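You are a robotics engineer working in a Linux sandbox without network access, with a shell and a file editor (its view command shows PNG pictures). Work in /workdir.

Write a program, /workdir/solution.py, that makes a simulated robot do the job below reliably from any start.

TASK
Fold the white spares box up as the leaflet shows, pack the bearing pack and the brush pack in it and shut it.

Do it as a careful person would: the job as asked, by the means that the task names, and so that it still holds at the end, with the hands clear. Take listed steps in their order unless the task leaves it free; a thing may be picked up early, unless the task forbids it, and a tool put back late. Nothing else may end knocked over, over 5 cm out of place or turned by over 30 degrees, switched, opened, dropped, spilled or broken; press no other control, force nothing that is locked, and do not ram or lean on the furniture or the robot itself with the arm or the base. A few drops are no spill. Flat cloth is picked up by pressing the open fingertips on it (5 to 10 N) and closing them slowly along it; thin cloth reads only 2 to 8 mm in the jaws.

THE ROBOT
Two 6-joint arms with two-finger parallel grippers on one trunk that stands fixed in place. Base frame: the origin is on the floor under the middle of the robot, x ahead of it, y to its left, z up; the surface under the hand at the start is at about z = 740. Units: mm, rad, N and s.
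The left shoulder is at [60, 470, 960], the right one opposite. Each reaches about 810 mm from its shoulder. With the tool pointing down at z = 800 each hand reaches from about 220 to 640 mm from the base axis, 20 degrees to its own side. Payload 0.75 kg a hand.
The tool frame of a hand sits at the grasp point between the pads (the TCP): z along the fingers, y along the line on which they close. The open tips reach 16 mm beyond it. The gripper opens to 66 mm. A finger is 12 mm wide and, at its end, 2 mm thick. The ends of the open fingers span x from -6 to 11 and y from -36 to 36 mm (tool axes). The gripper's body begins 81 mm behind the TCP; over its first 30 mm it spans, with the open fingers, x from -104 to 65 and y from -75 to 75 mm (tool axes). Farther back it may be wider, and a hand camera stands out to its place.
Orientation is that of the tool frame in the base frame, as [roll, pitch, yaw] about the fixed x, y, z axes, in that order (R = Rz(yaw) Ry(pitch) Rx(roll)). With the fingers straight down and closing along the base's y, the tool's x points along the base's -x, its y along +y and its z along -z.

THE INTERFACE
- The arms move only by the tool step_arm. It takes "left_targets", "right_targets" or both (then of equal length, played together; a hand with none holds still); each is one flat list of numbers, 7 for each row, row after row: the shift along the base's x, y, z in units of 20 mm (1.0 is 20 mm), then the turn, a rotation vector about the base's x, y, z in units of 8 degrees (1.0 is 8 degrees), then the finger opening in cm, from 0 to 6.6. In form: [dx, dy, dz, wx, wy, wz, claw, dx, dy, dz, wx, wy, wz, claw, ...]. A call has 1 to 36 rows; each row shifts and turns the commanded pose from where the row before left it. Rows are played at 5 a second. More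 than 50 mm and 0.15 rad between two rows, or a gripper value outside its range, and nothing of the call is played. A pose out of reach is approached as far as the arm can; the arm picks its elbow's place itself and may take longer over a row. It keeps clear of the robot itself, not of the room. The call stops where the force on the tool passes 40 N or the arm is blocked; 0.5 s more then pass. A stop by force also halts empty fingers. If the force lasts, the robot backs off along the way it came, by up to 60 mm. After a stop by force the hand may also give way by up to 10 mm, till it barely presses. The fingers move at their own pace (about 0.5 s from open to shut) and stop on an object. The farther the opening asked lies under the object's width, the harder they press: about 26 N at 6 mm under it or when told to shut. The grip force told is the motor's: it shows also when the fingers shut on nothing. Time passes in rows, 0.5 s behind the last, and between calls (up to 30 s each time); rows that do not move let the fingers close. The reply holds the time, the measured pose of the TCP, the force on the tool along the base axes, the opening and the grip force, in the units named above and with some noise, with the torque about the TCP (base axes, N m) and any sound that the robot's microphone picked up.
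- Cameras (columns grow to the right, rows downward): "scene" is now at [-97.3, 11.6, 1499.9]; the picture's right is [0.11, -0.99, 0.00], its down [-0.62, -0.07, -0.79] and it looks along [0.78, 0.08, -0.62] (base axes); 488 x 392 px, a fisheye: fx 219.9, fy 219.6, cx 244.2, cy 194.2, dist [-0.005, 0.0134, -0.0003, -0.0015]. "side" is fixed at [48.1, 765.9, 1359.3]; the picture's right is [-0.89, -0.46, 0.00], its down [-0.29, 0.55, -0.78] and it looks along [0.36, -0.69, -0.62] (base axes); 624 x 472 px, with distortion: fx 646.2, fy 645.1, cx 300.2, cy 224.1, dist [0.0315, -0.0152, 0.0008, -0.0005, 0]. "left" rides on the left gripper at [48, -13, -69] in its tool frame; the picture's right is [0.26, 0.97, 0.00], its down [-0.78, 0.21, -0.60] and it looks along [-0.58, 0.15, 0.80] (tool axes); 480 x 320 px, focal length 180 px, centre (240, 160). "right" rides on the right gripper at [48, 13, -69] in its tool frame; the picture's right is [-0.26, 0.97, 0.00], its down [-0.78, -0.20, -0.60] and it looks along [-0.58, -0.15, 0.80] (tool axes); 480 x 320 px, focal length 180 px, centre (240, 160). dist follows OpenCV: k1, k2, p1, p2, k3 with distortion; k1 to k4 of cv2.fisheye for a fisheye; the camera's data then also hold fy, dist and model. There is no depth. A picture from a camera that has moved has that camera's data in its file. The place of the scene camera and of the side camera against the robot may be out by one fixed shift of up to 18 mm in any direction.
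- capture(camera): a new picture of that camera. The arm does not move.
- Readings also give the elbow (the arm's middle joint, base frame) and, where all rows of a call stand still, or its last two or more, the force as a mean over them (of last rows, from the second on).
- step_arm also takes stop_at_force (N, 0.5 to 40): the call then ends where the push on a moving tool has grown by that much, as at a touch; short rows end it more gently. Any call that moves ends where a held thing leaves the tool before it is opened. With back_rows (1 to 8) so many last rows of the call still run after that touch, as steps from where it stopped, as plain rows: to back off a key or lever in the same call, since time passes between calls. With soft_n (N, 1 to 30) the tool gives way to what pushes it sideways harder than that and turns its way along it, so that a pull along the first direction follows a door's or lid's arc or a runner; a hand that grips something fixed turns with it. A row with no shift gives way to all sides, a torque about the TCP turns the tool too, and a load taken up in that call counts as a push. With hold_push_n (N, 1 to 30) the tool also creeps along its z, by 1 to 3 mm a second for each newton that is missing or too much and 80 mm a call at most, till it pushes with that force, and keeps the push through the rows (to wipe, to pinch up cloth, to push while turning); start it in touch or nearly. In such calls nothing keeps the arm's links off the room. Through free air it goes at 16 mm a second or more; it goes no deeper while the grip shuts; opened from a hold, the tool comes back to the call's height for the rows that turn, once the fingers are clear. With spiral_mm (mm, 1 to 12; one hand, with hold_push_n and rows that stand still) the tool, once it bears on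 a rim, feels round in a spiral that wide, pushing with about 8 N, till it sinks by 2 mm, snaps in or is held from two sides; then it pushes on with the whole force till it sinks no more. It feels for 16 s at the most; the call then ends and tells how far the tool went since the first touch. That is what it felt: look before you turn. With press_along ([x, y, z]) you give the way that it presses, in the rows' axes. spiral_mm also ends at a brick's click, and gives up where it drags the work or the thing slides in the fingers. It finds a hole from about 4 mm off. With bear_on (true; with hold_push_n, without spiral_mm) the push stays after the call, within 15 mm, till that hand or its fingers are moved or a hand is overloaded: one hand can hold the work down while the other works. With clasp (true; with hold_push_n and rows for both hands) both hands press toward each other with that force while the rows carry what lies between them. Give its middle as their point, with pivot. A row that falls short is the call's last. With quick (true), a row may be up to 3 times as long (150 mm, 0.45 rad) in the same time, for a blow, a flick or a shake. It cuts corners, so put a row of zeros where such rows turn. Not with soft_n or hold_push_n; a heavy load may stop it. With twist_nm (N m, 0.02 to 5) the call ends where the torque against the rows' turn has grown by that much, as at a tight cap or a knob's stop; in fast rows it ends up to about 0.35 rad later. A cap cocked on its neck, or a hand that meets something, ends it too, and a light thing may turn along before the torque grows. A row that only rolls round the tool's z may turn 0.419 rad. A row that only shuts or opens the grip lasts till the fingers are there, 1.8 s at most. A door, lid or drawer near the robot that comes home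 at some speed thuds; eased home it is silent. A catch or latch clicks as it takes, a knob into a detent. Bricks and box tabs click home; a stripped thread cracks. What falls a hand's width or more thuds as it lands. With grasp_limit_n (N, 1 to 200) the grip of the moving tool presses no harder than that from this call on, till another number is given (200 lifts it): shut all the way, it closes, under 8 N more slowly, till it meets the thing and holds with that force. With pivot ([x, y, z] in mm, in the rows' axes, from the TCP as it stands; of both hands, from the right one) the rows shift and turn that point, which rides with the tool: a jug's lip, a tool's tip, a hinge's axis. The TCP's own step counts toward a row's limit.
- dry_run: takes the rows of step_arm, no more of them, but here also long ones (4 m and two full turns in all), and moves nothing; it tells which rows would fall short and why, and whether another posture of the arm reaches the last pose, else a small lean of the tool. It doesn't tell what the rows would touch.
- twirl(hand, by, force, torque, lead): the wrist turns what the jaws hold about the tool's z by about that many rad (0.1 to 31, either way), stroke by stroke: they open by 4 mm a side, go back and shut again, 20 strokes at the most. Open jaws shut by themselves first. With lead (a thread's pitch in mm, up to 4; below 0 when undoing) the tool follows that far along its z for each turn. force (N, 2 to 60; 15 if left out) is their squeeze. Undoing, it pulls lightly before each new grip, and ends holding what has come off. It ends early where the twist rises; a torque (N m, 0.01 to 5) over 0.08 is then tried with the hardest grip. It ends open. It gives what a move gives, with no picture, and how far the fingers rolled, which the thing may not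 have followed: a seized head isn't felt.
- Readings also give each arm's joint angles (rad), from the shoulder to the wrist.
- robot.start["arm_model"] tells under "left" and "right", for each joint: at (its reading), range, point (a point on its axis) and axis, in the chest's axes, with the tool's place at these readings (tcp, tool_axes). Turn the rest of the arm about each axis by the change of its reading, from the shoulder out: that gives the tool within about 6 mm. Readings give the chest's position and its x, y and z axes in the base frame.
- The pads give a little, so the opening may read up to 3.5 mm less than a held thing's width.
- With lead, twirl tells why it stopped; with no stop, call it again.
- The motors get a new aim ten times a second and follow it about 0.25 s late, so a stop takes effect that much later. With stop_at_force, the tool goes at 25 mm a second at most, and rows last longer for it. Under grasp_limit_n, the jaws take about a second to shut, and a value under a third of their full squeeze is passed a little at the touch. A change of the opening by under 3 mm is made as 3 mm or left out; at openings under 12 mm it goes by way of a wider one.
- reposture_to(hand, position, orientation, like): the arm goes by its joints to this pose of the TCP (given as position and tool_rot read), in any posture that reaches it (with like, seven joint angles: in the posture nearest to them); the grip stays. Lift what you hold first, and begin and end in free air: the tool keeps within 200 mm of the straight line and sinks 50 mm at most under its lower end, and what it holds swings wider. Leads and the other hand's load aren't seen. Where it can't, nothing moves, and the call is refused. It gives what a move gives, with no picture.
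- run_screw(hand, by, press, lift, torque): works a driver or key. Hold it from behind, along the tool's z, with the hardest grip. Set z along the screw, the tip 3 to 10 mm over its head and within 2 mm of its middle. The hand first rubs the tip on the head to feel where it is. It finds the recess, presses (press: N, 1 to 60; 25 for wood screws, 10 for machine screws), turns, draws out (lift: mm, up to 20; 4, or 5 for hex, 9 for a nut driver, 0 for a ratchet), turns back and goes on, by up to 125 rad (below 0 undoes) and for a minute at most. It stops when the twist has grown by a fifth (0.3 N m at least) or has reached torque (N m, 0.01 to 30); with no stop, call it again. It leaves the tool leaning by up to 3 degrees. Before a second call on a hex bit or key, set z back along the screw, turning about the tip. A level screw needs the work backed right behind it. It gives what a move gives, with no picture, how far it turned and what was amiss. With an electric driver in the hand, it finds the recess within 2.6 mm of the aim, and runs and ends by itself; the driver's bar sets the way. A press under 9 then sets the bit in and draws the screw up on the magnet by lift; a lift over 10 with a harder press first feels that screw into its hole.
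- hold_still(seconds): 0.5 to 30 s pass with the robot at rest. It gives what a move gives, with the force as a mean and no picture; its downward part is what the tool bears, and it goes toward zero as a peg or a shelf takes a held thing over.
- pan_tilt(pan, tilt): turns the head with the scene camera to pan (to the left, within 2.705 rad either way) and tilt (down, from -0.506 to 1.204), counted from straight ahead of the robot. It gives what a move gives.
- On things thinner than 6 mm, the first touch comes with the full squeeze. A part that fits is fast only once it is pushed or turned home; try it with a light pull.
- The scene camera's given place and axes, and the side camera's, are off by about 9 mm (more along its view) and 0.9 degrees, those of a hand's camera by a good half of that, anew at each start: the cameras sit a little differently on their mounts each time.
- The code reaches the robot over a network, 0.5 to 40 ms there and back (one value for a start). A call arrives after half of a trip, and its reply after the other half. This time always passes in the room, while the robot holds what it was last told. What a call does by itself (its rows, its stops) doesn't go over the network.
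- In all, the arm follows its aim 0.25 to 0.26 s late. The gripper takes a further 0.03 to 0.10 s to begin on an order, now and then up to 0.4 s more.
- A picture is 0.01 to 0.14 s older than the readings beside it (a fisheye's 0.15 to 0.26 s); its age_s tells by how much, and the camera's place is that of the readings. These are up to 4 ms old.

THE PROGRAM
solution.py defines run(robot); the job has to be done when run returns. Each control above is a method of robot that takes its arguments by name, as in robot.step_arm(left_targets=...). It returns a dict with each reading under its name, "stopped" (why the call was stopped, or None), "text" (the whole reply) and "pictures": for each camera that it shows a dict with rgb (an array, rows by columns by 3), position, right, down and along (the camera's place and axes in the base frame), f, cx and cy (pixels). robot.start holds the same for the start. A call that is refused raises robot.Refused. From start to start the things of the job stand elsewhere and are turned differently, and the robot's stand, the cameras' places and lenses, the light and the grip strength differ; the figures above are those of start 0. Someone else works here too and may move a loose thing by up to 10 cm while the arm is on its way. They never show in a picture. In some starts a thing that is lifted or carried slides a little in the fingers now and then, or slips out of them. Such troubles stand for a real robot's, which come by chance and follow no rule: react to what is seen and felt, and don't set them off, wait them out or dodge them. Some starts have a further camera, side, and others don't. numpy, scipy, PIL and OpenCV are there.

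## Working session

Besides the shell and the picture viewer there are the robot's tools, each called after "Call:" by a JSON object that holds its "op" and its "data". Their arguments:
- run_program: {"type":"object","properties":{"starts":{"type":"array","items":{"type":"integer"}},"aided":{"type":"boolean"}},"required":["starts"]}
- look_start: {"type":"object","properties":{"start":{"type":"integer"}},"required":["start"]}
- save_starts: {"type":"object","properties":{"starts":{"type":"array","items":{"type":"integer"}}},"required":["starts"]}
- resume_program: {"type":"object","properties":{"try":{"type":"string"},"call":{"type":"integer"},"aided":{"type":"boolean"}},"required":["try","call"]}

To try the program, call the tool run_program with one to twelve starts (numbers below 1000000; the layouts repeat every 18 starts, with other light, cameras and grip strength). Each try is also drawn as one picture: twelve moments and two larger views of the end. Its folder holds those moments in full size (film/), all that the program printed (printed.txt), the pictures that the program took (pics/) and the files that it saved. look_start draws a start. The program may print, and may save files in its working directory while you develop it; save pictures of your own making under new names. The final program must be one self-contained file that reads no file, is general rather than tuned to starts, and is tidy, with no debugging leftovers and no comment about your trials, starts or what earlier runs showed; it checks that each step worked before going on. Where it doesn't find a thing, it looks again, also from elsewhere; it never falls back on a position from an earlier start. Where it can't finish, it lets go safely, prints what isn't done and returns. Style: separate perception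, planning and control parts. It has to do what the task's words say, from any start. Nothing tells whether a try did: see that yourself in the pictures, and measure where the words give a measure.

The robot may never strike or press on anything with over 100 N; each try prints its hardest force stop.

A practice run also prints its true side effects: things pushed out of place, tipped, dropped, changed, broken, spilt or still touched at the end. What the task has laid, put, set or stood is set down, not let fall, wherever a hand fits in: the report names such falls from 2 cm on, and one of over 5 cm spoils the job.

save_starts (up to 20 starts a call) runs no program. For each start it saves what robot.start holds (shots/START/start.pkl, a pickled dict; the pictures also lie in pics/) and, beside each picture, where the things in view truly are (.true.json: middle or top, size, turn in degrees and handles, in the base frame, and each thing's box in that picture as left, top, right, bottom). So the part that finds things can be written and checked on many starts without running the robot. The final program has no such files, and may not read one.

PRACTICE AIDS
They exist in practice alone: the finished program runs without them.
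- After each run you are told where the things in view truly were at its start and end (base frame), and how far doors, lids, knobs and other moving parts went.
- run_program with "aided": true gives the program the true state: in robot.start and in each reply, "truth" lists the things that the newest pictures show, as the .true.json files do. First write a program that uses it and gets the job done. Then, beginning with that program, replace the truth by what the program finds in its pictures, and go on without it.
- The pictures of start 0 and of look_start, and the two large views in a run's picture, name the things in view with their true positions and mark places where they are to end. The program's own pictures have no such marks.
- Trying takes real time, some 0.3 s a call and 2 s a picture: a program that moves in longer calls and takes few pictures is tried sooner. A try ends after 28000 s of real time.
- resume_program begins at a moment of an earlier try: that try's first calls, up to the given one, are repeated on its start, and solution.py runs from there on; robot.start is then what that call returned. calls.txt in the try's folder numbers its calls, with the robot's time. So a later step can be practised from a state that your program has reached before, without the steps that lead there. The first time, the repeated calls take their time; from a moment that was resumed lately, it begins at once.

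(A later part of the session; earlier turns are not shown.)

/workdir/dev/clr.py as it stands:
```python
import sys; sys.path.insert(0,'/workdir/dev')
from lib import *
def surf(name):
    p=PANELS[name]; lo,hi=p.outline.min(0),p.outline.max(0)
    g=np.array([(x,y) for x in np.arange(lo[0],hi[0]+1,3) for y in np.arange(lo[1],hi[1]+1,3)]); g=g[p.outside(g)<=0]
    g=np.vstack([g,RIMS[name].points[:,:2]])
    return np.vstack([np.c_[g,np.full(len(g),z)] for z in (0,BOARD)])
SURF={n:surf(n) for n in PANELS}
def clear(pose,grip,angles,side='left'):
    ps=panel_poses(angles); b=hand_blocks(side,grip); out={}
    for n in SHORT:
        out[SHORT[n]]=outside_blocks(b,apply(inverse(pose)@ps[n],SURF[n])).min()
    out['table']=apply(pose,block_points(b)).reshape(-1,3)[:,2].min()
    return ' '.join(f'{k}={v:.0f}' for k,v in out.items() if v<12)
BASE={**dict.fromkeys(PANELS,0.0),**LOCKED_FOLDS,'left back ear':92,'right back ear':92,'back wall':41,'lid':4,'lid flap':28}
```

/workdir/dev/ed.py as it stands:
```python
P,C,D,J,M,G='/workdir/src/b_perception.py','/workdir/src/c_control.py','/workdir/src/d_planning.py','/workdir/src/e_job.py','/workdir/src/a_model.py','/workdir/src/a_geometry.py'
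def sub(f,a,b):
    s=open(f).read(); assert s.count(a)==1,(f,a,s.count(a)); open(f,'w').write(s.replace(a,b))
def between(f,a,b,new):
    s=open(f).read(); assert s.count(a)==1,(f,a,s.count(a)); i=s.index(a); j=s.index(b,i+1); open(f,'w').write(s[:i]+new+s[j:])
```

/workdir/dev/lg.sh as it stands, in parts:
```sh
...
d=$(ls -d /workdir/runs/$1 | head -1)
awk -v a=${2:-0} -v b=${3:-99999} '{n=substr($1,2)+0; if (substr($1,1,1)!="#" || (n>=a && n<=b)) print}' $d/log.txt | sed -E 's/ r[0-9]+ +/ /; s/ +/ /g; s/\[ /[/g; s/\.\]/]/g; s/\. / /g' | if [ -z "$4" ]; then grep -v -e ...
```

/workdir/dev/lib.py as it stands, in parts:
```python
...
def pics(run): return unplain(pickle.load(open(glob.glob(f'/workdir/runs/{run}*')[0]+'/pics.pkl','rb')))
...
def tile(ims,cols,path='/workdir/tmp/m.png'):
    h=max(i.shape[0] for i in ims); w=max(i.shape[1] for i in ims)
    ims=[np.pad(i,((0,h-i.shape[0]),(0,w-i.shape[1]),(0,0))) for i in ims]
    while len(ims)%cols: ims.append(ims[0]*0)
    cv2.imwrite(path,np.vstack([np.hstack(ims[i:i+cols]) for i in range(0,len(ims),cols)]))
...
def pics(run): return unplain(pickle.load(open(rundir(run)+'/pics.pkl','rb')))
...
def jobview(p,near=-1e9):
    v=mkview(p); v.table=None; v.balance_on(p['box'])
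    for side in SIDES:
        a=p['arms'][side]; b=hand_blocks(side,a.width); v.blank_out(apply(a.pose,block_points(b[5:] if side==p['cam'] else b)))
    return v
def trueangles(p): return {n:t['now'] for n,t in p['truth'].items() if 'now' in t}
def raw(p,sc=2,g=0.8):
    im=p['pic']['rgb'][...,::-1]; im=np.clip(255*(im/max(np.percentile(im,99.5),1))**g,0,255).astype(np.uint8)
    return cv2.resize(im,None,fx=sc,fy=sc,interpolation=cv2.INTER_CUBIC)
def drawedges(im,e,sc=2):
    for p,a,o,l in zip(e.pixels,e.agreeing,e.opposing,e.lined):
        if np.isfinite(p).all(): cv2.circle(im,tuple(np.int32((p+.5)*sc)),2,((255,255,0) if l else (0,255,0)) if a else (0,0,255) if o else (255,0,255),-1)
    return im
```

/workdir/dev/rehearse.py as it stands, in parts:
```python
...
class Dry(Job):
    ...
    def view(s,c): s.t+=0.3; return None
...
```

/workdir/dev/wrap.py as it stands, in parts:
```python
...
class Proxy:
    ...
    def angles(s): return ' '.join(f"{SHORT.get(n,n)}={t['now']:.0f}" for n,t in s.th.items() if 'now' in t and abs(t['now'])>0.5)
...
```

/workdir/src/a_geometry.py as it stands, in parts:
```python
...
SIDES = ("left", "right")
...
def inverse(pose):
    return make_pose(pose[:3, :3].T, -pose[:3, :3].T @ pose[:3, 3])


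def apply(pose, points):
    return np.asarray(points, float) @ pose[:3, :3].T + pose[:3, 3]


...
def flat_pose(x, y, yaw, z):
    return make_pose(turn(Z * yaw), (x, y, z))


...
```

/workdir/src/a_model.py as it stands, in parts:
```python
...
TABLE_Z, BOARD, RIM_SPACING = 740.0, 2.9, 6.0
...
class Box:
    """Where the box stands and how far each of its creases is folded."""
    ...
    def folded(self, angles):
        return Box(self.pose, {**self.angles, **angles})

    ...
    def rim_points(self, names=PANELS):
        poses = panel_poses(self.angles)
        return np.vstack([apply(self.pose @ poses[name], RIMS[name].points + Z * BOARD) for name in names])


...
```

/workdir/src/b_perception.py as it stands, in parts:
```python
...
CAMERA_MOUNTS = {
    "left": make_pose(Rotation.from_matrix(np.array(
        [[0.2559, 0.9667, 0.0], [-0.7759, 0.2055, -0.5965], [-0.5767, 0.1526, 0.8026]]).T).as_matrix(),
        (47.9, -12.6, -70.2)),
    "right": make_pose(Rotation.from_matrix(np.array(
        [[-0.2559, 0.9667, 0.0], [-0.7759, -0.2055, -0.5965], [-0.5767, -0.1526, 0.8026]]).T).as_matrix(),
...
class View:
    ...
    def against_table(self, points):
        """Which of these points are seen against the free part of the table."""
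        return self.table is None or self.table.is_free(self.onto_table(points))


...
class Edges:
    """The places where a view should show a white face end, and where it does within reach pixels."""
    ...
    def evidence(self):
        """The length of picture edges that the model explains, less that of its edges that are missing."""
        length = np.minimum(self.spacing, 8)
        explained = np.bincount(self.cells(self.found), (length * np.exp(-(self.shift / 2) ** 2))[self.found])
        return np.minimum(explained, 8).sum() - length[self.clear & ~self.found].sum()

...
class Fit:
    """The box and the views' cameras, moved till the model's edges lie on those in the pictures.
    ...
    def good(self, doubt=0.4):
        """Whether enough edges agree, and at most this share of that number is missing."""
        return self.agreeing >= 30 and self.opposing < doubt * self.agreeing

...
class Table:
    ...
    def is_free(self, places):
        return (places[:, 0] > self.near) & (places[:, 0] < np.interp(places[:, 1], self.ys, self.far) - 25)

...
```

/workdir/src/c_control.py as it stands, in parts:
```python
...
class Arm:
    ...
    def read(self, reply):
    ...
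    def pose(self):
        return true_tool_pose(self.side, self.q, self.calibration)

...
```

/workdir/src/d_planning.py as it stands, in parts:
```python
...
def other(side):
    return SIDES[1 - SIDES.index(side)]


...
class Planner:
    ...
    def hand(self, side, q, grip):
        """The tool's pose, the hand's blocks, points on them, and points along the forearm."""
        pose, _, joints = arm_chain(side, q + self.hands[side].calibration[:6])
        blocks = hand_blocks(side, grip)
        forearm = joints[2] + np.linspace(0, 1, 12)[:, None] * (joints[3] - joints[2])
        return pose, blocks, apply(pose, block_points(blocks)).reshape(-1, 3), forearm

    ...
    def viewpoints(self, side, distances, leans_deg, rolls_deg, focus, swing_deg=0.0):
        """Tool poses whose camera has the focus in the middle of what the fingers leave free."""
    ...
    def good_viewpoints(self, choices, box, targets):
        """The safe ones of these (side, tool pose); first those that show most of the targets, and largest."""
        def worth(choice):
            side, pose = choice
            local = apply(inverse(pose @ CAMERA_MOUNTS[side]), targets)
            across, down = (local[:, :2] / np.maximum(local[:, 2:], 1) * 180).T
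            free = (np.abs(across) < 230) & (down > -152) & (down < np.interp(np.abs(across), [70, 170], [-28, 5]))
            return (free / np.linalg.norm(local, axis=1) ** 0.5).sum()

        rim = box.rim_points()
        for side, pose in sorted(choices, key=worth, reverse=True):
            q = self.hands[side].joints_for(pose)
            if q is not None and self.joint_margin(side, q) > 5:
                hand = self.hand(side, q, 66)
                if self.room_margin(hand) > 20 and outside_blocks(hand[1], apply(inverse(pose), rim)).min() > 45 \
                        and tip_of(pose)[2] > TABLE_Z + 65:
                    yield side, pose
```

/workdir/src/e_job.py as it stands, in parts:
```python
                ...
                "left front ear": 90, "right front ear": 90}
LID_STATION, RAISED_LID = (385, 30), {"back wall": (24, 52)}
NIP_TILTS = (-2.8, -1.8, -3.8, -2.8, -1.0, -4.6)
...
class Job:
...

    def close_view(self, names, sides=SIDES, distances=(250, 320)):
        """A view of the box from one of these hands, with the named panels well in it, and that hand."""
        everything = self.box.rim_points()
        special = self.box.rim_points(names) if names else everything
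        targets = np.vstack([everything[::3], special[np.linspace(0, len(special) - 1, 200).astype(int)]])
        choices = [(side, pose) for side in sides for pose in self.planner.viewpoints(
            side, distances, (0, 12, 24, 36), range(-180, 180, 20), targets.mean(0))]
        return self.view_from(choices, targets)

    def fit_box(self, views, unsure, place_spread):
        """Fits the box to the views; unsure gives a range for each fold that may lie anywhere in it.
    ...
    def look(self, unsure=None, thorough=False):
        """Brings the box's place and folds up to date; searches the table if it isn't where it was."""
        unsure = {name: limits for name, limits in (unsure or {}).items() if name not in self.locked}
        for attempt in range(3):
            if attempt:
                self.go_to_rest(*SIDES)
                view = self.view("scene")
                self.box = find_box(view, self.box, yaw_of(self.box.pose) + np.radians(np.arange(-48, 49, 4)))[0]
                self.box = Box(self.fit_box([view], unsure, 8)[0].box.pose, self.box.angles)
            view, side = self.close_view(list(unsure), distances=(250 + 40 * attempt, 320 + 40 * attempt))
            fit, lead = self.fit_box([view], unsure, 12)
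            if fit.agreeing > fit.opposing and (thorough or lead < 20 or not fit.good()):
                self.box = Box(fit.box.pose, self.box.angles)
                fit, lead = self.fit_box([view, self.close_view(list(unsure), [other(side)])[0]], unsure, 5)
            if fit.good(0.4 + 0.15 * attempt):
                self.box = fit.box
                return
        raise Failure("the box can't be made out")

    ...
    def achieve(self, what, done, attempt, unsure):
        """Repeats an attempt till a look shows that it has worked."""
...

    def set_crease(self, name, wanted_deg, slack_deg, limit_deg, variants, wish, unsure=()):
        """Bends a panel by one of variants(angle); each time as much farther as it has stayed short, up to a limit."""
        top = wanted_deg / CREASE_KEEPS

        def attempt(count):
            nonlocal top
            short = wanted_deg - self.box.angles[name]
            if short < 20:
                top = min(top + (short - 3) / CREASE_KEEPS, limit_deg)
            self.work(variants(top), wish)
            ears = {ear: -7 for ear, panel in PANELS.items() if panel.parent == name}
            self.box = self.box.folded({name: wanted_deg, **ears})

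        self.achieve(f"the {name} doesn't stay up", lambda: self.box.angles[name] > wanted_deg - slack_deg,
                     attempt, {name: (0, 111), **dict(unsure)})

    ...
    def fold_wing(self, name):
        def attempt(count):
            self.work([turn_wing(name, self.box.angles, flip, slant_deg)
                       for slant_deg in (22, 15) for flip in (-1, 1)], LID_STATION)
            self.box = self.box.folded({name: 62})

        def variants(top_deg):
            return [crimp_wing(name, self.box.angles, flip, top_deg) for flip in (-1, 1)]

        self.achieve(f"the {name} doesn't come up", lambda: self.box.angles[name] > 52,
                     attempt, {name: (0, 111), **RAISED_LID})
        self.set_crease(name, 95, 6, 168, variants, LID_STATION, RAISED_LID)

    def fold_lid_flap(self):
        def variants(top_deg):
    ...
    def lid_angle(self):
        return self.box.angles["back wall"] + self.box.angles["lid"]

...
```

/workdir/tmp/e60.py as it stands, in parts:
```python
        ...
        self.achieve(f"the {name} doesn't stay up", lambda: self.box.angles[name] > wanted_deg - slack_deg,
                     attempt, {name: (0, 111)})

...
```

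```bash
cd /workdir && grep -E "CHECKPOINT|FAIL|>> look|!!" runs/068_start167/log.txt | sed -E 's/ r[0-9]+ +/ /; s/ (L|R|LF|RF|LB|RB)=-?[0-9]+(\/-?[0-9]+)?//g; s/cpu[0-9.]+//; s/ +/ /g; s/; the commanded.*//' | awk '{n=substr($1,2)+0; if (n>270) print}' | cut -c1-170
```

```text
#281 t517 >> look (391.1,-40.8,739.9,0.1) err [-1.7 2.2 -0.1 0.1] I=28/27
#282 t519 CHECKPOINT fold_ear right back ear 92 call 282
#283 t520 CHECKPOINT clear_packs call 283
#296 t540 >> look (398.1,23.2,739.9,-0.3) err [-2.3 1.2 -0.1 0.2] I=28/27
#316 t586 >> look (397.5,23.6,739.9,-0.6) err [-3.7 1.6 -0.1 0.1] I=27/27
#317 t588 CHECKPOINT fold_front call 317
#355 t664 !! heard: click, click
#367 t684 >> look (405.7,14.3,739.9,0.1) err [-1.9 -2.1 -0.1 0.5] F=90/90 T=87/90 I=92/89
#368 t686 CHECKPOINT fold_back_wall call 368
#383 t718 >> look (405.8,18.3,739.9,0.4) err [-3. 2.4 -0.1 0.4] F=90/90 T=87/90 I=92/89 K=30/32
#413 t788 >> look (405.0,18.7,739.9,-0.5) err [-4.4 2.4 -0.1 -0.1] F=90/90 T=87/90 I=92/89 B=37/40 D=3/-0 K=32/32
#414 t794 CHECKPOINT fold_wing left lid wing call 414
#435 t839 >> look (404.3,19.6,739.9,-0.5) err [-4.3 2.2 -0.1 -0.2] F=90/90 T=87/90 I=92/89 B=38/40 D=1/-2 K=32/32 LW=105/61
#436 t845 CHECKPOINT fold_wing right lid wing call 436
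#457 t893 >> look (405.6,21.3,739.9,-1.2) err [-4.7 3.1 -0.1 -0.6] F=90/90 T=87/90 I=92/89 B=46/39 D=-2/-0 K=31/32 LW=105/60 RW=0/61
#463 t916 >> look (405.9,19.4,739.9,-0.1) err [-4.4 1.3 -0.1 0.7] F=90/90 T=87/90 I=92/89 B=40/39 D=-1/-0 K=30/32 LW=105/60 RW=61/61
#474 t946 !! stopped in row 22 (left hand): the held thing left the tool
#483 t972 >> look (403.5,23.3,739.9,-0.0) err [-4.7 3.9 -0.1 -0.5] F=90/90 T=87/90 I=92/89 B=45/40 D=-2/-1 K=30/25 LW=105/60 RW=0/92
#489 t993 >> look (404.3,21.2,739.9,1.1) err [-4.1 1.8 -0.1 0.7] F=90/90 T=87/90 I=92/89 B=41/40 D=-2/-1 K=26/25 LW=105/60 RW=92/92
#490 t1002 CHECKPOINT fold_lid_flap call 490
#511 t1047 >> look (404.3,24.0,739.9,0.7) err [-5. 2.9 -0.1 -0.1] F=90/90 T=87/90 I=92/89 B=41/40 D=-2/-0 K=44/68 LW=105/60 RW=93/92
#517 t1068 >> look (405.1,23.3,739.9,0.9) err [-4.2 2.2 -0.1 0.3] F=90/90 T=87/90 I=92/89 B=41/40 D=-1/-0 K=67/68 LW=105/60 RW=93/92
#518 t1076 CHECKPOINT pack bearing pack call 518
#522 t1087 CHECKPOINT clear_packs call 522
#533 t1112 >> look (387.2,-34.2,739.9,0.5) err [-1.5 -0.1 -0.1 0.4] F=90/90 T=87/90 I=92/89 B=40/40 D=-2/-0 K=65/68 LW=104/60 RW=92/92
#549 t1144 >> look (387.0,-34.9,739.9,0.4) err [-1.7 -0.8 -0.1 0.3] F=90/90 T=87/90 I=92/89 B=40/40 D=-2/-0 K=65/68 LW=104/60 RW=92/92
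#556 t1166 CHECKPOINT pack brush pack call 556
#573 t1200 >> look (386.9,-35.4,739.9,0.8) err [-1.3 -0.8 -0.1 0.6] F=90/90 T=87/90 I=92/89 B=40/40 D=-2/-0 K=65/68 LW=103/60 RW=92/92
#580 t1222 CHECKPOINT shut call 580
#591 t1253 FAIL in work : the left hand met something
#600 t1268 >> look (387.8,-41.2,739.9,0.5) err [-3.6 -5.3 -0.1 0.6] F=90/90 T=87/75 I=92/104 B=38/46 D=33/28 K=66/68 LW=103/45 RW=92/92
#606 t1294 >> look (388.4,-37.7,739.9,0.2) err [-2.9 -1.5 -0.1 0.3] F=90/90 T=87/75 I=92/104 B=43/46 D=29/28 K=64/68 LW=102/45 RW=90/92
#632 t1368 >> look (391.0,-39.3,739.9,0.6) err [-1.6 1.1 -0.1 0.9] F=90/90 T=87/75 I=92/104 B=81/90 D=95/86 K=88/93 LW=102/-13 RW=90/92
```

View /workdir/runs/068_start167/film.png

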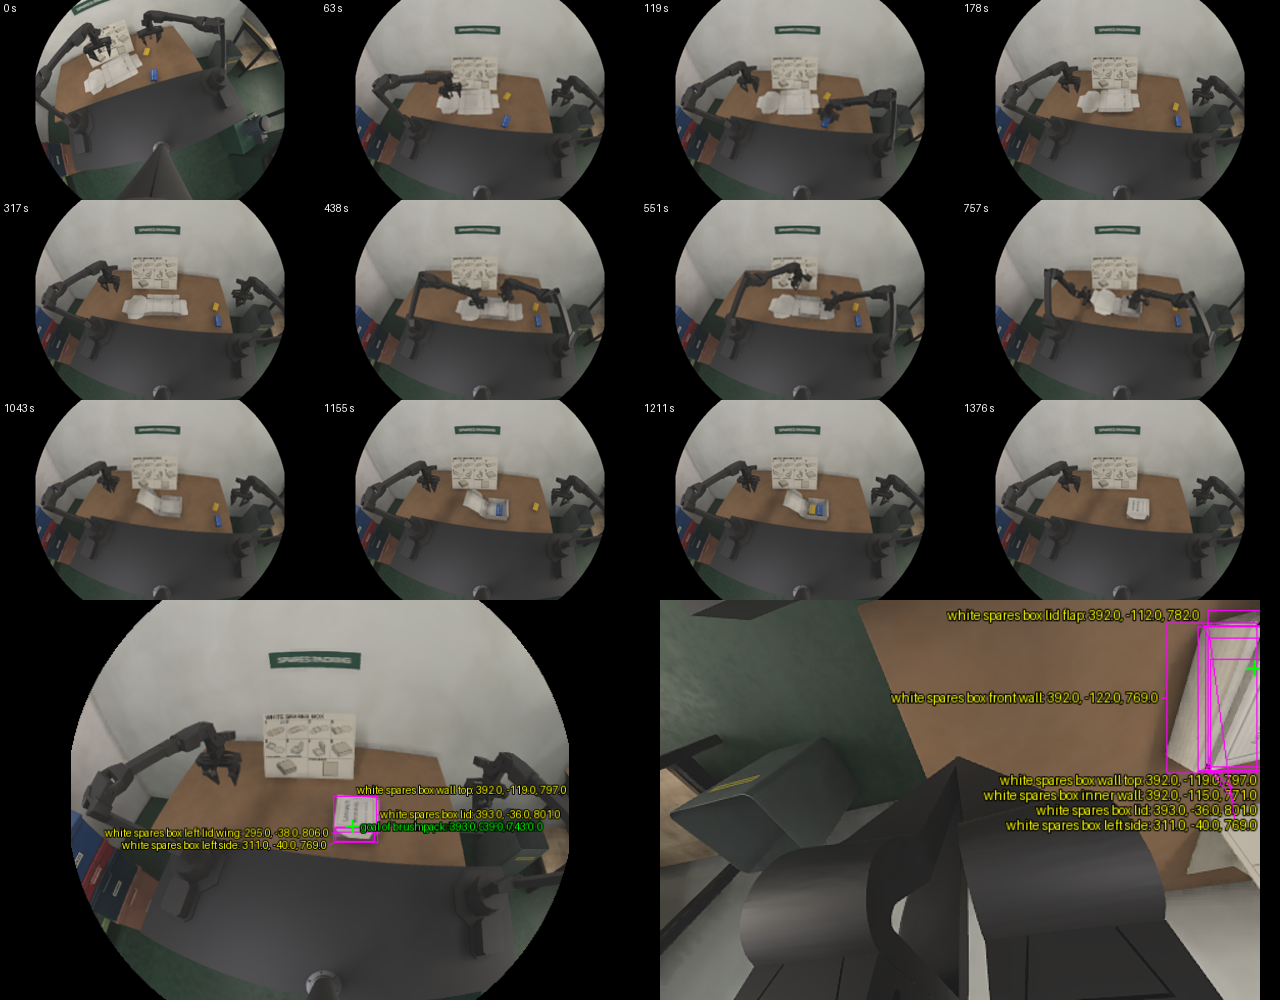

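```bash
cd /workdir && sed -n '/^def best_folds/,/^def /p' src/b_perception.py | head -60; sed -n '/^class Edges/,/^class Fit/p' src/b_perception.py; for s in 168 170 171 172 174 175 176 177 178 179 166; do grep -E ">> look" runs/068_start$s/log.txt | python -c "
import sys,re
o=[]
for l in sys.stdin:
    n=l.split()[0]
    for k,a,b in re.findall(r' (LW|RW|K|B|D)=(-?\d+)/(-?\d+)',l):
        if abs(int(a)-int(b))>7: o.append(f'{n}:{k}={a}/{b}')
print($s,' '.join(o))"; done
```

```text
def best_folds(views, box, ranges):
    """The angles within these ranges at which the box explains the views best, and their lead over others."""
    grid = np.array(list(itertools.product(*(np.arange(low, high + 1, 2.0 + len(ranges))
                                             for low, high in ranges.values()))))
    scores = np.array([sum(Edges(view, box.folded(dict(zip(ranges, angles))), 3).evidence() for view in views)
                       for angles in grid])
    scores -= np.minimum(np.abs(grid - [box.angles[name] for name in ranges]).max(1) / 4, 6)
    best = grid[scores.argmax()]
    return dict(zip(ranges, best)), scores.max() - scores[np.abs(grid - best).max(1) > 10].max()


def calibrate(sightings, box, calibrations):
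class Edges:
    """The places where a view should show a white face end, and where it does within reach pixels."""

    def __init__(self, view, box, reach):
        poses = panel_poses(box.angles)
        eye = apply(inverse(box.pose), view.pose[:3, 3])
        parts = []
        for name in PANELS:
            rim, pose = RIMS[name], poses[name]
            upper = apply(inverse(pose), eye)[2] > BOARD / 2
            parts.append((apply(pose, rim.points + Z * BOARD * upper), rim.normals @ pose[:3, :3].T,
                          np.tile(pose[:3, 2], (len(rim.cut), 1)), rim.cut, np.full(len(rim.cut), name)))
        points, outward, face, cut, owners = map(np.concatenate, zip(*parts))
        along = np.cross(face, outward)
        away = np.cross(along, points - eye)
        away *= (np.sign((away * outward).sum(1)) / np.linalg.norm(away, axis=1))[:, None]
        distance = np.linalg.norm(points - eye, axis=1)
        pixel = distance / view.focal[0]
        hits = first_hits(poses, eye, np.vstack([points + k * pixel[:, None] * away for k in (0, -2, 2.5)]))
        at, inside, beyond = hits.reshape(3, -1)
        cut_width = cut * BOARD * ((eye - points) * outward).sum(1) / distance / pixel
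        shown = (np.minimum(at, inside) > 1 - 12 / distance) & np.isfinite(inside)
        self.lined = (cut_width > 1.2) & np.isfinite(beyond)
        keep = shown & (self.lined | np.isinf(beyond))
        self.lined, self.owners, self.points, self.away = (v[keep] for v in (self.lined, owners, points, away))
        self.poses, self.eye = poses, eye
        facing = np.abs(((eye - points) * face).sum(1) / distance)[keep]
        self.telling = (facing > 0.12) & view.against_table(apply(box.pose, self.points))
        pixels, ahead, aside = (view.project(apply(box.pose, self.points + step))
                                for step in (0, along[keep], self.away))
        normal = (ahead - pixels)[:, ::-1] * [-1, 1]
        self.spacing = RIM_SPACING * np.linalg.norm(normal, axis=1)
        normal /= np.linalg.norm(normal, axis=1)[:, None]
        gain = ((aside - pixels) * normal).sum(1)
        self.pixels, self.normal, self.gain = pixels, normal * np.sign(gain)[:, None], np.abs(gain)
        self.search(view, reach)

    def search(self, view, reach):
        """Finds the strongest drop from white to table or cut edge along each normal."""
        offsets = np.arange(-reach - 4.5, reach + 4.6, 0.5)
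        profile = view.colours(self.pixels[:, None] + offsets[:, None] * self.normal[:, None])
        white = np.nan_to_num(profile[..., 2] - 0.5 * profile[..., 0])
        board, table = is_board(profile), is_table(profile)
        fall = white[:, 7:-9] - white[:, 9:-7]
        fits = board[:, 3:-13] & (table[:, 14:-2] | table[:, 16:] | self.lined[:, None] & board[:, 16:])
        strength = (fall * fits)[:, 1:-1]
        peak = (strength * np.exp(-0.5 * (offsets[9:-9] / reach) ** 2)).argmax(1)
        before, top, after = (fall[np.arange(len(peak)), peak + k] for k in range(3))
        vertex = np.clip((before - after) / (before - 2 * top + after - 1e-6), -2, 2)
        self.shift = offsets[9:-9][peak] + 0.25 * vertex
        self.found = strength.max(1, initial=0) > 0.025
        middle = len(offsets) // 2
        self.clear = (board | table)[:, [middle - 6, middle + 8]].all(1)

    @property
    def agreeing(self):
        return self.found & (np.abs(self.shift) < 1.5)

    @property
    def opposing(self):
        return self.clear & self.telling & ~self.agreeing & ~self.lined

    def cells(self, chosen):
        """For each chosen point, the number of the small square of the picture that it lies in."""
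        return np.unique(np.int32(self.pixels[chosen] // 4) @ [1, 4096], return_inverse=True)[1]

    def evidence(self):
        """The length of picture edges that the model explains, less that of its edges that are missing."""
        length = np.minimum(self.spacing, 8)
        explained = np.bincount(self.cells(self.found), (length * np.exp(-(self.shift / 2) ** 2))[self.found])
        return np.minimum(explained, 8).sum() - length[self.clear & ~self.found].sum()

    def slopes(self, names):
        """Pixels along the normals per unit of the box's x, y, yaw, these folds and the camera's pose."""
        columns = [self.away[:, 0], self.away[:, 1], np.cross(self.points, self.away)[:, 2]]
        for name in names:
            pose, panel = self.poses[name], PANELS[name]
            moved = np.isin(self.owners, [other for other in PANELS if name in lineage(other)])
            swing = np.cross(self.points - apply(pose, panel.hinge), self.away) @ (pose[:3, :3] @ panel.axis)
            columns.append(moved * np.radians(swing))
        camera = -np.c_[self.away, np.cross(self.points - self.eye, self.away)]
        return np.c_[np.column_stack(columns), camera] * self.gain[:, None]


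class Fit:
168 
170 #474:RW=0/61 #480:RW=-2/61 #500:RW=0/61 #506:RW=-2/61 #526:RW=0/61 #532:RW=-2/61 #552:RW=0/61 #600:K=47/67 #695:B=79/88
171 #416:B=28/40 #416:D=18/3 #629:B=79/88
172 #666:B=79/88
174 #521:RW=0/62 #547:RW=0/95 #575:K=38/66 #672:D=102/94
175 #499:B=31/40 #499:D=11/-0 #565:RW=0/61
176 #512:K=41/68 #607:B=79/88
177 #536:RW=0/94
178 #506:RW=0/88 #532:RW=0/99
179 #489:RW=0/62 #515:RW=0/95 #631:B=80/88
166 #546:K=38/68
```

```bash
cd /workdir && cat > tmp/t33.py <<'E'
import sys; sys.path.insert(0,'/workdir/dev')
from lib import *
ims=[]
for run,n,name in (('068_start167',435,'left lid wing'),('068_start170',474,'right lid wing'),('068_start170',480,'right lid wing'),('068_start170',476,'right lid wing'),('068_start176',512,'lid flap'),('068_start179',515,'right lid wing')):
    P=pics(run); p=[p for p in P if p['n']<=n and p['cam']!='scene'][-1]
    v=jobview(p); A={**p['box'].angles,**{k:a for k,a in trueangles(p).items() if k in('back wall','lid','lid flap','left lid wing','right lid wing')}}
    f=Fit([v],Box(p['box'].pose,A),12,{'back wall':1},0.4); b=f.box
    print(run,p['n'],p['cam'],'eye',apply(inverse(b.pose),v.pose[:3,3]).round(),'true',round(A[name]),' '.join('%d:%.0f'%(a,Edges(v,b.folded({name:a}),3).evidence()) for a in range(0,112,8)), 'T:%.0f'%Edges(v,b,3).evidence())
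    ims.append(drawedges(raw(p),Edges(v,b,3))[:440,120:840])
tile(ims,2)
E
python tmp/t33.py
```

```text
068_start167 435 left eye [-176.  233.  268.] true 61 0:349 8:362 16:363 24:364 32:371 40:367 48:371 56:294 64:392 72:365 80:377 88:398 96:422 104:415 T:479
068_start170 474 left eye [-149.  258.  264.] true 61 0:334 8:258 16:260 24:256 32:257 40:262 48:265 56:269 64:271 72:263 80:261 88:259 96:258 104:260 T:272
068_start170 480 right eye [  8. -22. 357.] true 61 0:654 8:652 16:650 24:644 32:649 40:647 48:657 56:671 64:679 72:615 80:552 88:541 96:539 104:623 T:686
068_start170 476 left eye [-148.  259.  260.] true 61 0:377 8:290 16:292 24:288 32:289 40:294 48:293 56:302 64:304 72:292 80:290 88:288 96:290 104:293 T:304
068_start176 512 left eye [-158.  265.  288.] true 68 0:164 8:162 16:156 24:196 32:190 40:343 48:213 56:190 64:340 72:314 80:303 88:293 96:310 104:299 T:436
068_start179 515 left eye [-143.  259.  265.] true 95 0:435 8:351 16:347 24:344 32:340 40:337 48:338 56:340 64:344 72:363 80:364 88:376 96:388 104:393 T:388
```

View /workdir/tmp/m.png

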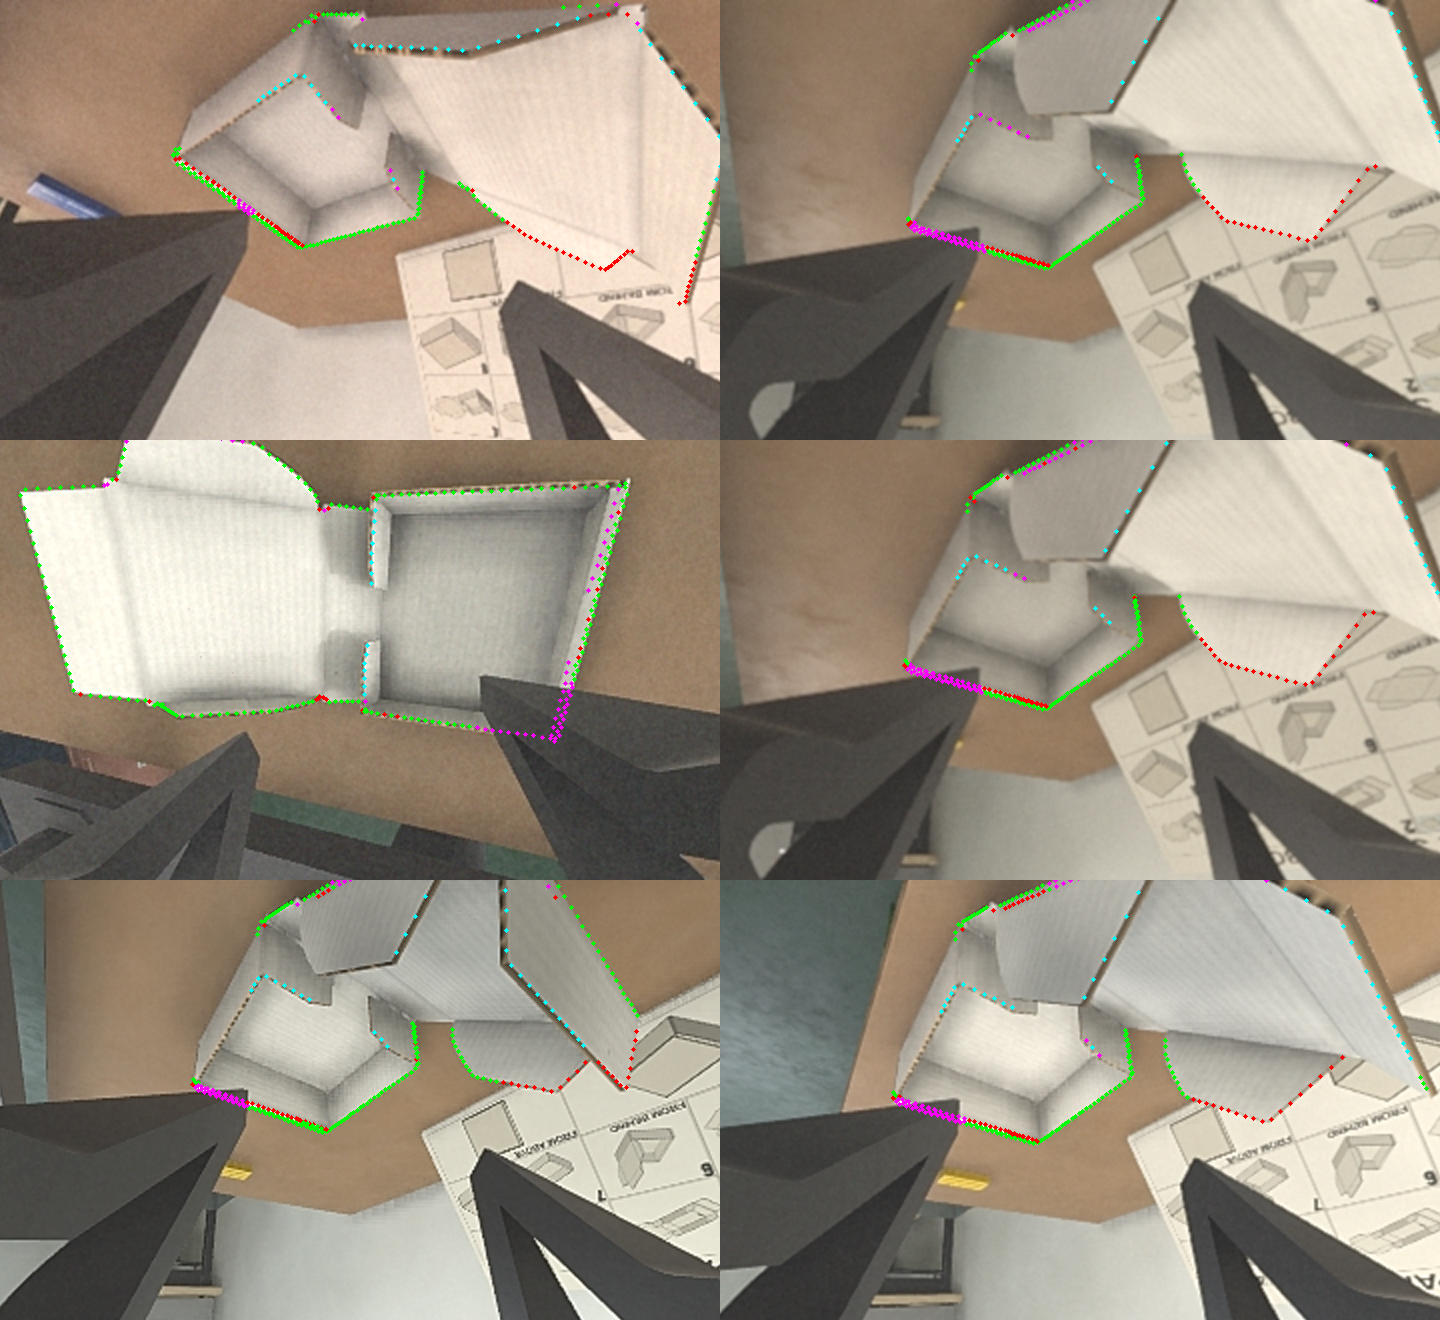

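```bash
cd /workdir && cat > tmp/t34.py <<'E'
import sys; sys.path.insert(0,'/workdir/dev')
from lib import *
ims=[]
run,n,name='068_start170',474,'right lid wing'
P=pics(run); p=[p for p in P if p['n']<=n and p['cam']!='scene'][-1]
v=jobview(p); A={**p['box'].angles,**{k:a for k,a in trueangles(p).items() if k in('back wall','lid','lid flap','left lid wing','right lid wing')}}
f=Fit([v],Box(p['box'].pose,A),12,{'back wall':1},0.4); b=f.box
for a in (0,3,8,61):
    e=Edges(v,b.folded({name:a}),3); L=np.minimum(e.spacing,8); m=e.owners==name
    print(a,e.evidence(),m.sum(),(m&e.found).sum(),(m&e.clear).sum(),(m&e.telling).sum(),L[m&e.clear&~e.found].sum())
    if a in(0,8): ims.append(drawedges(raw(p),e)[:440,120:840])
tile(ims,2)
E
python tmp/t34.py; sed -n '/^class View/,/^def first_hits/p' src/b_perception.py | grep -n -A12 "def against_table"; sed -n '/^class Table/,/^def /p' src/b_perception.py | head -60
```

```text
0 334.27379410078663 10 0 10 10 23.6894728604827
3 300.3062716910048 18 0 18 18 57.65699527026458
8 257.72765800878506 29 0 29 29 100.23560895248436
61 271.82220104865223 30 6 29 30 105.58621988206747
61:    def against_table(self, points):
62-        """Which of these points are seen against the free part of the table."""
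63-        return self.table is None or self.table.is_free(self.onto_table(points))
64-
65-
66-def is_board(colours):
67-    red, blue = colours[..., 0], colours[..., 2]
68-    return (red < 1.22 * blue) & (blue < 1.25 * red) & (blue > 0.36)
69-
70-
71-def is_table(colours):
72-    red, green, blue = np.moveaxis(colours, -1, 0)
73-    return (red > 1.3 * blue) & (red > 1.08 * green) & (red > 0.2) & (blue > 0.35 * red)
class Table:
    """The free part of the table: x from its front edge to what stands at the back, y from its right edge."""

    def __init__(self, view, blank):
        cell = 4.0
        xs, ys = np.arange(180, 900, cell), np.arange(-700, 400, cell)
        top = view.top_view(xs, ys)
        bare = is_table(top)
        front = bare[:, (ys > -400) & (ys < 300)].mean(1)
        self.near = xs[np.argmax(np.minimum(front[:-3], front[3:]) > 0.2)] + 12
        right = bare[(xs > self.near + 20) & (xs < self.near + 250)].mean(0)
        self.right = ys[np.argmax(np.minimum(right[:-5], right[5:]) > 0.4)]
        other = np.uint8(~bare & (top.min(2) > 0.5))
        for corners in blank.corners():
            outline = np.int32((corners[:, 1::-1] - [ys[0], xs[0]]) / cell)
            cv2.fillConvexPoly(other, outline, 0)
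            cv2.polylines(other, [outline], True, 0, 7)
        other = cv2.morphologyEx(other, cv2.MORPH_OPEN, np.ones((5, 5), np.uint8))
        rows, columns = np.nonzero(other[:, ys > -300] & (xs > self.near + 250)[:, None])
        self.ys, self.far = ys[ys > -300], np.full((ys > -300).sum(), xs[-1])
        np.minimum.at(self.far, columns, xs[rows])

    def is_free(self, places):
        return (places[:, 0] > self.near) & (places[:, 0] < np.interp(places[:, 1], self.ys, self.far) - 25)

    def room_behind(self, points):
        """How far these points lie in front of what stands at the back of the table."""
        return (np.interp(points[:, 1], self.ys, self.far) - points[:, 0]).min()
```

View /workdir/tmp/m.png

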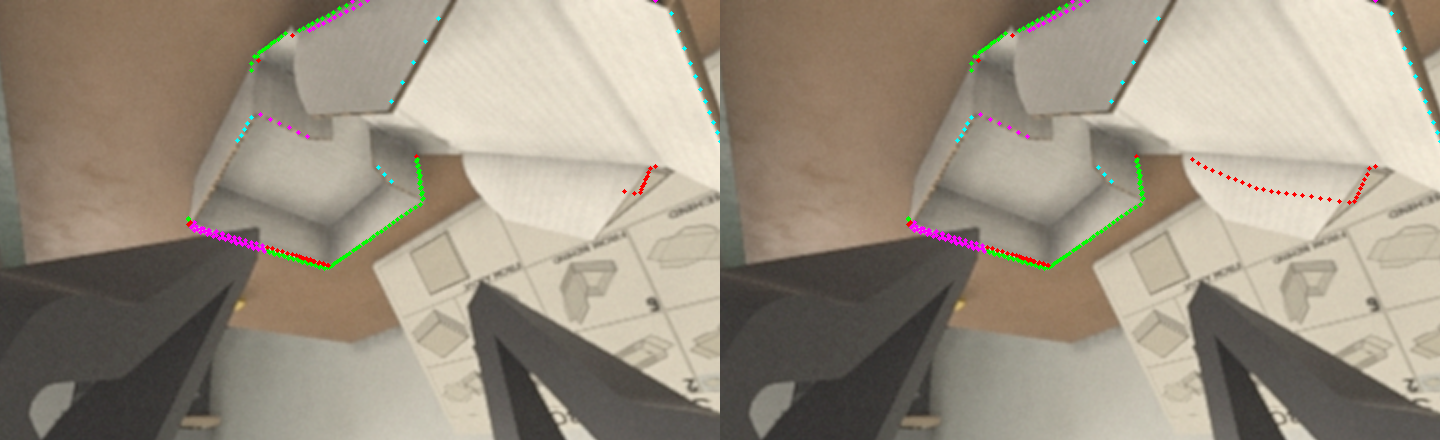

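```bash
cd /workdir && python - <<'E'
import sys; sys.path.insert(0,'/workdir/dev')
from ed import *
sub(P,'''        self.telling = (facing > 0.12) & view.against_table(apply(box.pose, self.points))
''','''        self.backed = self.lined | view.against_table(apply(box.pose, self.points))
        self.telling = self.backed & ~self.lined & (facing > 0.12)
''')
sub(P,'''        return self.clear & self.telling & ~self.agreeing & ~self.lined''','''        return self.clear & self.telling & ~self.agreeing''')
sub(P,'''length[self.clear & ~self.found].sum()''','''length[self.clear & self.backed & ~self.found].sum()''')
sub(J,'''    def close_view(self, names, sides=SIDES, distances=(250, 320)):
        """A view of the box from one of these hands, with the named panels well in it, and that hand."""
''','''    def close_view(self, names, sides=SIDES, distance=250):
        """A view of the box from one of these hands, with the named panels well in it, and that hand."""
''')
sub(J,'''            side, distances, (0, 12, 24, 36), range(-180, 180, 20), targets.mean(0))]''','''            side, (distance, distance + 70), (0, 12, 24, 36), range(-180, 180, 20), targets.mean(0))]''')
sub(J,'''        """Brings the box's place and folds up to date; searches the table if it isn't where it was."""
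        unsure = {name: limits for name, limits in (unsure or {}).items() if name not in self.locked}
''','''        """Brings the box's place and folds up to date; searches the table if it isn't where it was.

        Folds of the raised lid are hard to tell from one side, so both hands look at them, and from farther off.
        """
        unsure = {name: limits for name, limits in (unsure or {}).items() if name not in self.locked}
        raised = bool(unsure) and 17 < self.lid_angle() < 120
        distance = 340 if raised else 250
''')
sub(J,'''self.close_view(list(unsure), distances=(250 + 40 * attempt, 320 + 40 * attempt))''','''self.close_view(list(unsure), SIDES, distance + 40 * attempt)''')
sub(J,'''(thorough or lead < 20 or not fit.good()):
                self.box = Box(fit.box.pose, self.box.angles)
                fit, lead = self.fit_box([view, self.close_view(list(unsure), [other(side)])[0]], unsure, 5)''','''(thorough or raised or lead < 20 or not fit.good()):
                self.box = Box(fit.box.pose, self.box.angles)
                fit, lead = self.fit_box([view, self.close_view(list(unsure), [other(side)], distance)[0]], unsure, 5)''')
sub(J,'''                     attempt, {name: (0, 111), **RAISED_LID})''','''                     attempt, {name: (0, 76), **RAISED_LID})''')
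sub(D,'''            free = (np.abs(across) < 230) & (down > -152) & (down < np.interp(np.abs(across), [70, 170], [-28, 5]))
''','''            free = (np.abs(across) < 230) & (down > -152) & (down < np.interp(np.abs(across), [70, 170], [-28, 5]))
''')
E
grep -n "telling" src/*.py; grep -n "CHECKPOINT fold_wing left" runs/068_*/log.txt | sed 's/.*start//; s/\/log.*call / /' | tr '\n' ';'
cat > tmp/t35.py <<'E'
import sys; sys.path.insert(0,'/workdir/dev')
from rehearse import *
exec(open('/workdir/dev/clr.py').read().split('from lib import *')[1])
d=Dry(6); P=d.planner
for pose in (flat_pose(395,5,0,740),flat_pose(385,35,0,740)):
  for names,ang in ((['back wall','lid'],{}),(['left lid wing','back wall'],{'left lid wing':62}),(['right lid wing','back wall'],{'left lid wing':95,'right lid wing':62}),(['lid flap','back wall'],{'left lid wing':95,'right lid wing':95,'lid flap':70})):
    box=Box(pose,{**BASE,**ang}); everything=box.rim_points(); special=box.rim_points(names)
    targets=np.vstack([everything[::3], special[np.linspace(0, len(special) - 1, 200).astype(int)]])
    o=[]
    for sides in (SIDES,['left'],['right']):
        choices=[(s,p) for s in sides for p in P.viewpoints(s,(340,410),(0,12,24,36),range(-180,180,20),targets.mean(0))]
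        s,p=next(P.good_viewpoints(choices,box,targets)); cam=p@CAMERA_MOUNTS[s]
        loc=apply(inverse(cam),box.rim_points(names[:1])); a,dn=(loc[:,:2]/loc[:,2:]*180).T
        free=(np.abs(a)<230)&(dn>-152)&(dn<np.interp(np.abs(a),[70,170],[-28,5]))
        o.append(f"{s[0]}{apply(inverse(pose),cam[:3,3]).round()} in {free.mean():.2f}")
    print(names[0],*o)
E
python tmp/t35.py
```

```text
src/b_perception.py:180:        self.telling = self.backed & ~self.lined & (facing > 0.12)
src/b_perception.py:213:        return self.clear & self.telling & ~self.agreeing
166 434;167 414;168 398;170 409;171 423;172 444;174 456;175 500;176 403;177 449;178 393;179 426;back wall l[-177.  259.  286.] in 1.00 l[-177.  259.  286.] in 1.00 r[-197. -118.  353.] in 1.00
left lid wing l[-169.  274.  284.] in 1.00 l[-169.  274.  284.] in 1.00 r[-175.  -92.  300.] in 1.00
right lid wing l[-148.  266.  284.] in 1.00 l[-148.  266.  284.] in 1.00 r[-188. -119.  351.] in 1.00
lid flap l[-161.  277.  296.] in 0.95 l[-161.  277.  296.] in 0.95 r[ -4. -28. 385.] in 0.83
back wall l[-181.  254.  286.] in 1.00 l[-181.  254.  286.] in 1.00 r[-190. -124.  353.] in 1.00
left lid wing l[-173.  270.  284.] in 1.00 l[-173.  270.  284.] in 1.00 r[-169.  -97.  300.] in 1.00
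right lid wing l[-153.  262.  284.] in 1.00 l[-153.  262.  284.] in 1.00 r[ -29. -152.  391.] in 1.00
lid flap l[-166.  273.  296.] in 0.97 l[-166.  273.  296.] in 0.97 r[-190. -122.  363.] in 1.00
```

```bash
cd /workdir && grep -n -B1 -A6 "def onto_table" src/b_perception.py; python - <<'E'
import sys; sys.path.insert(0,'/workdir/dev')
from ed import *
sub(D,'''        """The safe ones of these (side, tool pose); first those that show most of the targets, and largest."""
        def worth(choice):
            side, pose = choice
            local = apply(inverse(pose @ CAMERA_MOUNTS[side]), targets)
''','''        """The safe ones of these (side, tool pose); first those that best show the targets against the table."""
        def worth(choice):
            camera = choice[1] @ CAMERA_MOUNTS[choice[0]]
            local, eye = apply(inverse(camera), targets), camera[:3, 3]
''')
sub(D,'''            return (free / np.linalg.norm(local, axis=1) ** 0.5).sum()
''','''            behind = eye + (targets - eye) * (eye[2] - TABLE_Z) / np.maximum(eye[2] - targets[:, 2:], 1)
            return (free * (0.5 + self.table.is_free(behind)) / np.linalg.norm(local, axis=1) ** 0.5).sum()
''')
sub(J,'''LID_STATION, RAISED_LID = (385, 30), {"back wall": (24, 52)}''','''LID_STATION = (385, 30)''')
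sub(J,'''variants, wish, unsure=()):''','''variants, wish):''')
sub(J,'''{name: (0, 111), **dict(unsure)})''','''{name: (0, 111)})''')
sub(J,'''        self.achieve(f"the {name} doesn't come up", lambda: self.box.angles[name] > 52,
                     attempt, {name: (0, 76), **RAISED_LID})''','''        self.achieve(f"the {name} doesn't come up", lambda: self.box.angles[name] > 52, attempt, {name: (0, 76)})''')
sub(J,'''variants, LID_STATION, RAISED_LID)

    def fold_lid_flap''','''variants, LID_STATION)

    def fold_lid_flap''')
sub(J,'''variants, LID_STATION, RAISED_LID)''','''variants, LID_STATION)''')
E
sed -i "s/\['left lid wing','back wall'\]/['left lid wing']/; s/\['right lid wing','back wall'\]/['right lid wing']/; s/\['lid flap','back wall'\]/['lid flap']/" tmp/t35.py; python tmp/t35.py
```

```text
81-
82:    def onto_table(self, points):
83-        """The places on the table that these points hide."""
84-        eye = self.pose[:3, 3]
85-        drop = np.maximum(eye[2] - points[:, 2:], 20)
86-        return eye[:2] + (points[:, :2] - eye[:2]) * (eye[2] - TABLE_Z) / drop
87-
88-    def against_table(self, points):
back wall l[-177.  259.  286.] in 1.00 l[-177.  259.  286.] in 1.00 r[ -6. -54. 441.] in 1.00
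left lid wing l[-185.  289.  303.] in 1.00 l[-185.  289.  303.] in 1.00 r[-161.  -33.  361.] in 1.00
right lid wing l[ 50. 130. 411.] in 1.00 l[ 50. 130. 411.] in 1.00 r[ 20. -72. 449.] in 1.00
lid flap l[-77. 248. 398.] in 0.85 l[-77. 248. 398.] in 0.85 r[ -2.  -3. 416.] in 0.87
back wall l[-181.  254.  286.] in 1.00 l[-181.  254.  286.] in 1.00 r[ -1. -54. 441.] in 1.00
left lid wing l[-190.  286.  303.] in 1.00 l[-190.  286.  303.] in 1.00 r[-182.  -88.  319.] in 1.00
right lid wing l[ 49. 130. 411.] in 1.00 l[ 49. 130. 411.] in 1.00 r[ 27. -44. 385.] in 1.00
lid flap l[-81. 245. 398.] in 0.85 l[-81. 245. 398.] in 0.85 r[-34. -95. 448.] in 1.00
```

```bash
cd /workdir && grep -n "onto_table" src/*.py; python - <<'E'
import sys; sys.path.insert(0,'/workdir/dev')
from ed import *
s=open(P).read()
print(s[s.index('class View'):s.index('def is_board')])
E
```

```text
src/b_perception.py:82:    def onto_table(self, points):
src/b_perception.py:90:        return self.table is None or self.table.is_free(self.onto_table(points))
src/b_perception.py:123:        shapes = [view.onto_table(corners) for corners in turned.corners()]
src/b_perception.py:359:            drawn_middle, drawn_axis, drawn_area = shape_moments(view.onto_table(corners))
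class View:
    """A white-balanced picture with its lens, its camera's pose and what is known of the table."""

    def __init__(self, picture, pose=None, table=None):
        self.table = table
        axes = np.array([picture["right"], picture["down"], picture["along"]], float).T
        self.pose = make_pose(Rotation.from_matrix(axes).as_matrix(), picture["position"]) if pose is None else pose
        self.focal = np.array([picture["f"], picture.get("fy", picture["f"])])
        self.centre = np.array([picture["cx"], picture["cy"]])
        self.fisheye = picture["dist"] if picture.get("model") == "fisheye" else None
        self.image = cv2.GaussianBlur(picture["rgb"].astype(np.float32), (0, 0), 0.7)
        brightness = self.image.sum(2)
        self.image /= np.maximum(np.median(self.image[brightness >= np.percentile(brightness, 96)], 0), 1)

    def balance_on(self, box):
        """Takes the white from the brighter half of the board, where the picture shows it."""
        middles = [(corners + corners.mean(0)) / 2 for corners in box.corners()]
        colours = self.colours(self.project(np.vstack(middles)))
        colours = colours[is_board(colours)]
        if len(colours) >= 12:
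            self.image /= np.median(colours[colours.sum(1) >= np.median(colours.sum(1))], 0)

    def blank_out(self, solids):
        """Marks as unknown what is dark within these convex solids, each given by points on it."""
        hidden = np.zeros(self.image.shape[:2], np.uint8)
        for pixels in self.project(solids):
            pixels = pixels[np.isfinite(pixels[:, 0])]
            if len(pixels) > 2:
                cv2.fillConvexPoly(hidden, cv2.convexHull(np.int32(np.clip(pixels, -9000, 9000))), 1)
        hidden &= (self.image.max(2) < 0.6) & ~is_table(self.image)
        hidden = cv2.morphologyEx(hidden, cv2.MORPH_OPEN, np.ones((3, 3), np.uint8))
        self.image[cv2.dilate(hidden, np.ones((5, 5), np.uint8)) > 0] = np.nan

    def project(self, points):
        local = apply(inverse(self.pose), points)
        plane, depth = local[..., :2], local[..., 2:]
        if self.fisheye is None:
            return plane / np.where(depth > 5, depth, np.nan) * self.focal + self.centre
        radius = np.linalg.norm(plane, axis=-1, keepdims=True) + 1e-9
        angle = np.arctan2(radius, depth)
        bent = angle * np.polyval([*self.fisheye[::-1], 1], angle ** 2)
        return plane / radius * bent * self.focal + self.centre

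    def colours(self, pixels):
        """The colours at these pixels; NaN outside the picture."""
        pixels = np.nan_to_num(pixels, nan=-9.0)
        return np.stack([map_coordinates(self.image[..., k], [pixels[..., 1], pixels[..., 0]],
                                         order=1, cval=np.nan) for k in range(3)], -1)

    def top_view(self, xs, ys):
        """The picture laid onto the table's plane; rows run along x and columns along y."""
        grid = np.stack([*np.meshgrid(xs, ys, indexing="ij"), np.full((len(xs), len(ys)), TABLE_Z)], -1)
        return np.nan_to_num(self.colours(self.project(grid)))

    def onto_table(self, points):
        """The places on the table that these points hide."""
        eye = self.pose[:3, 3]
        drop = np.maximum(eye[2] - points[:, 2:], 20)
        return eye[:2] + (points[:, :2] - eye[:2]) * (eye[2] - TABLE_Z) / drop

    def against_table(self, points):
        """Which of these points are seen against the free part of the table."""
        return self.table is None or self.table.is_free(self.onto_table(points))
```

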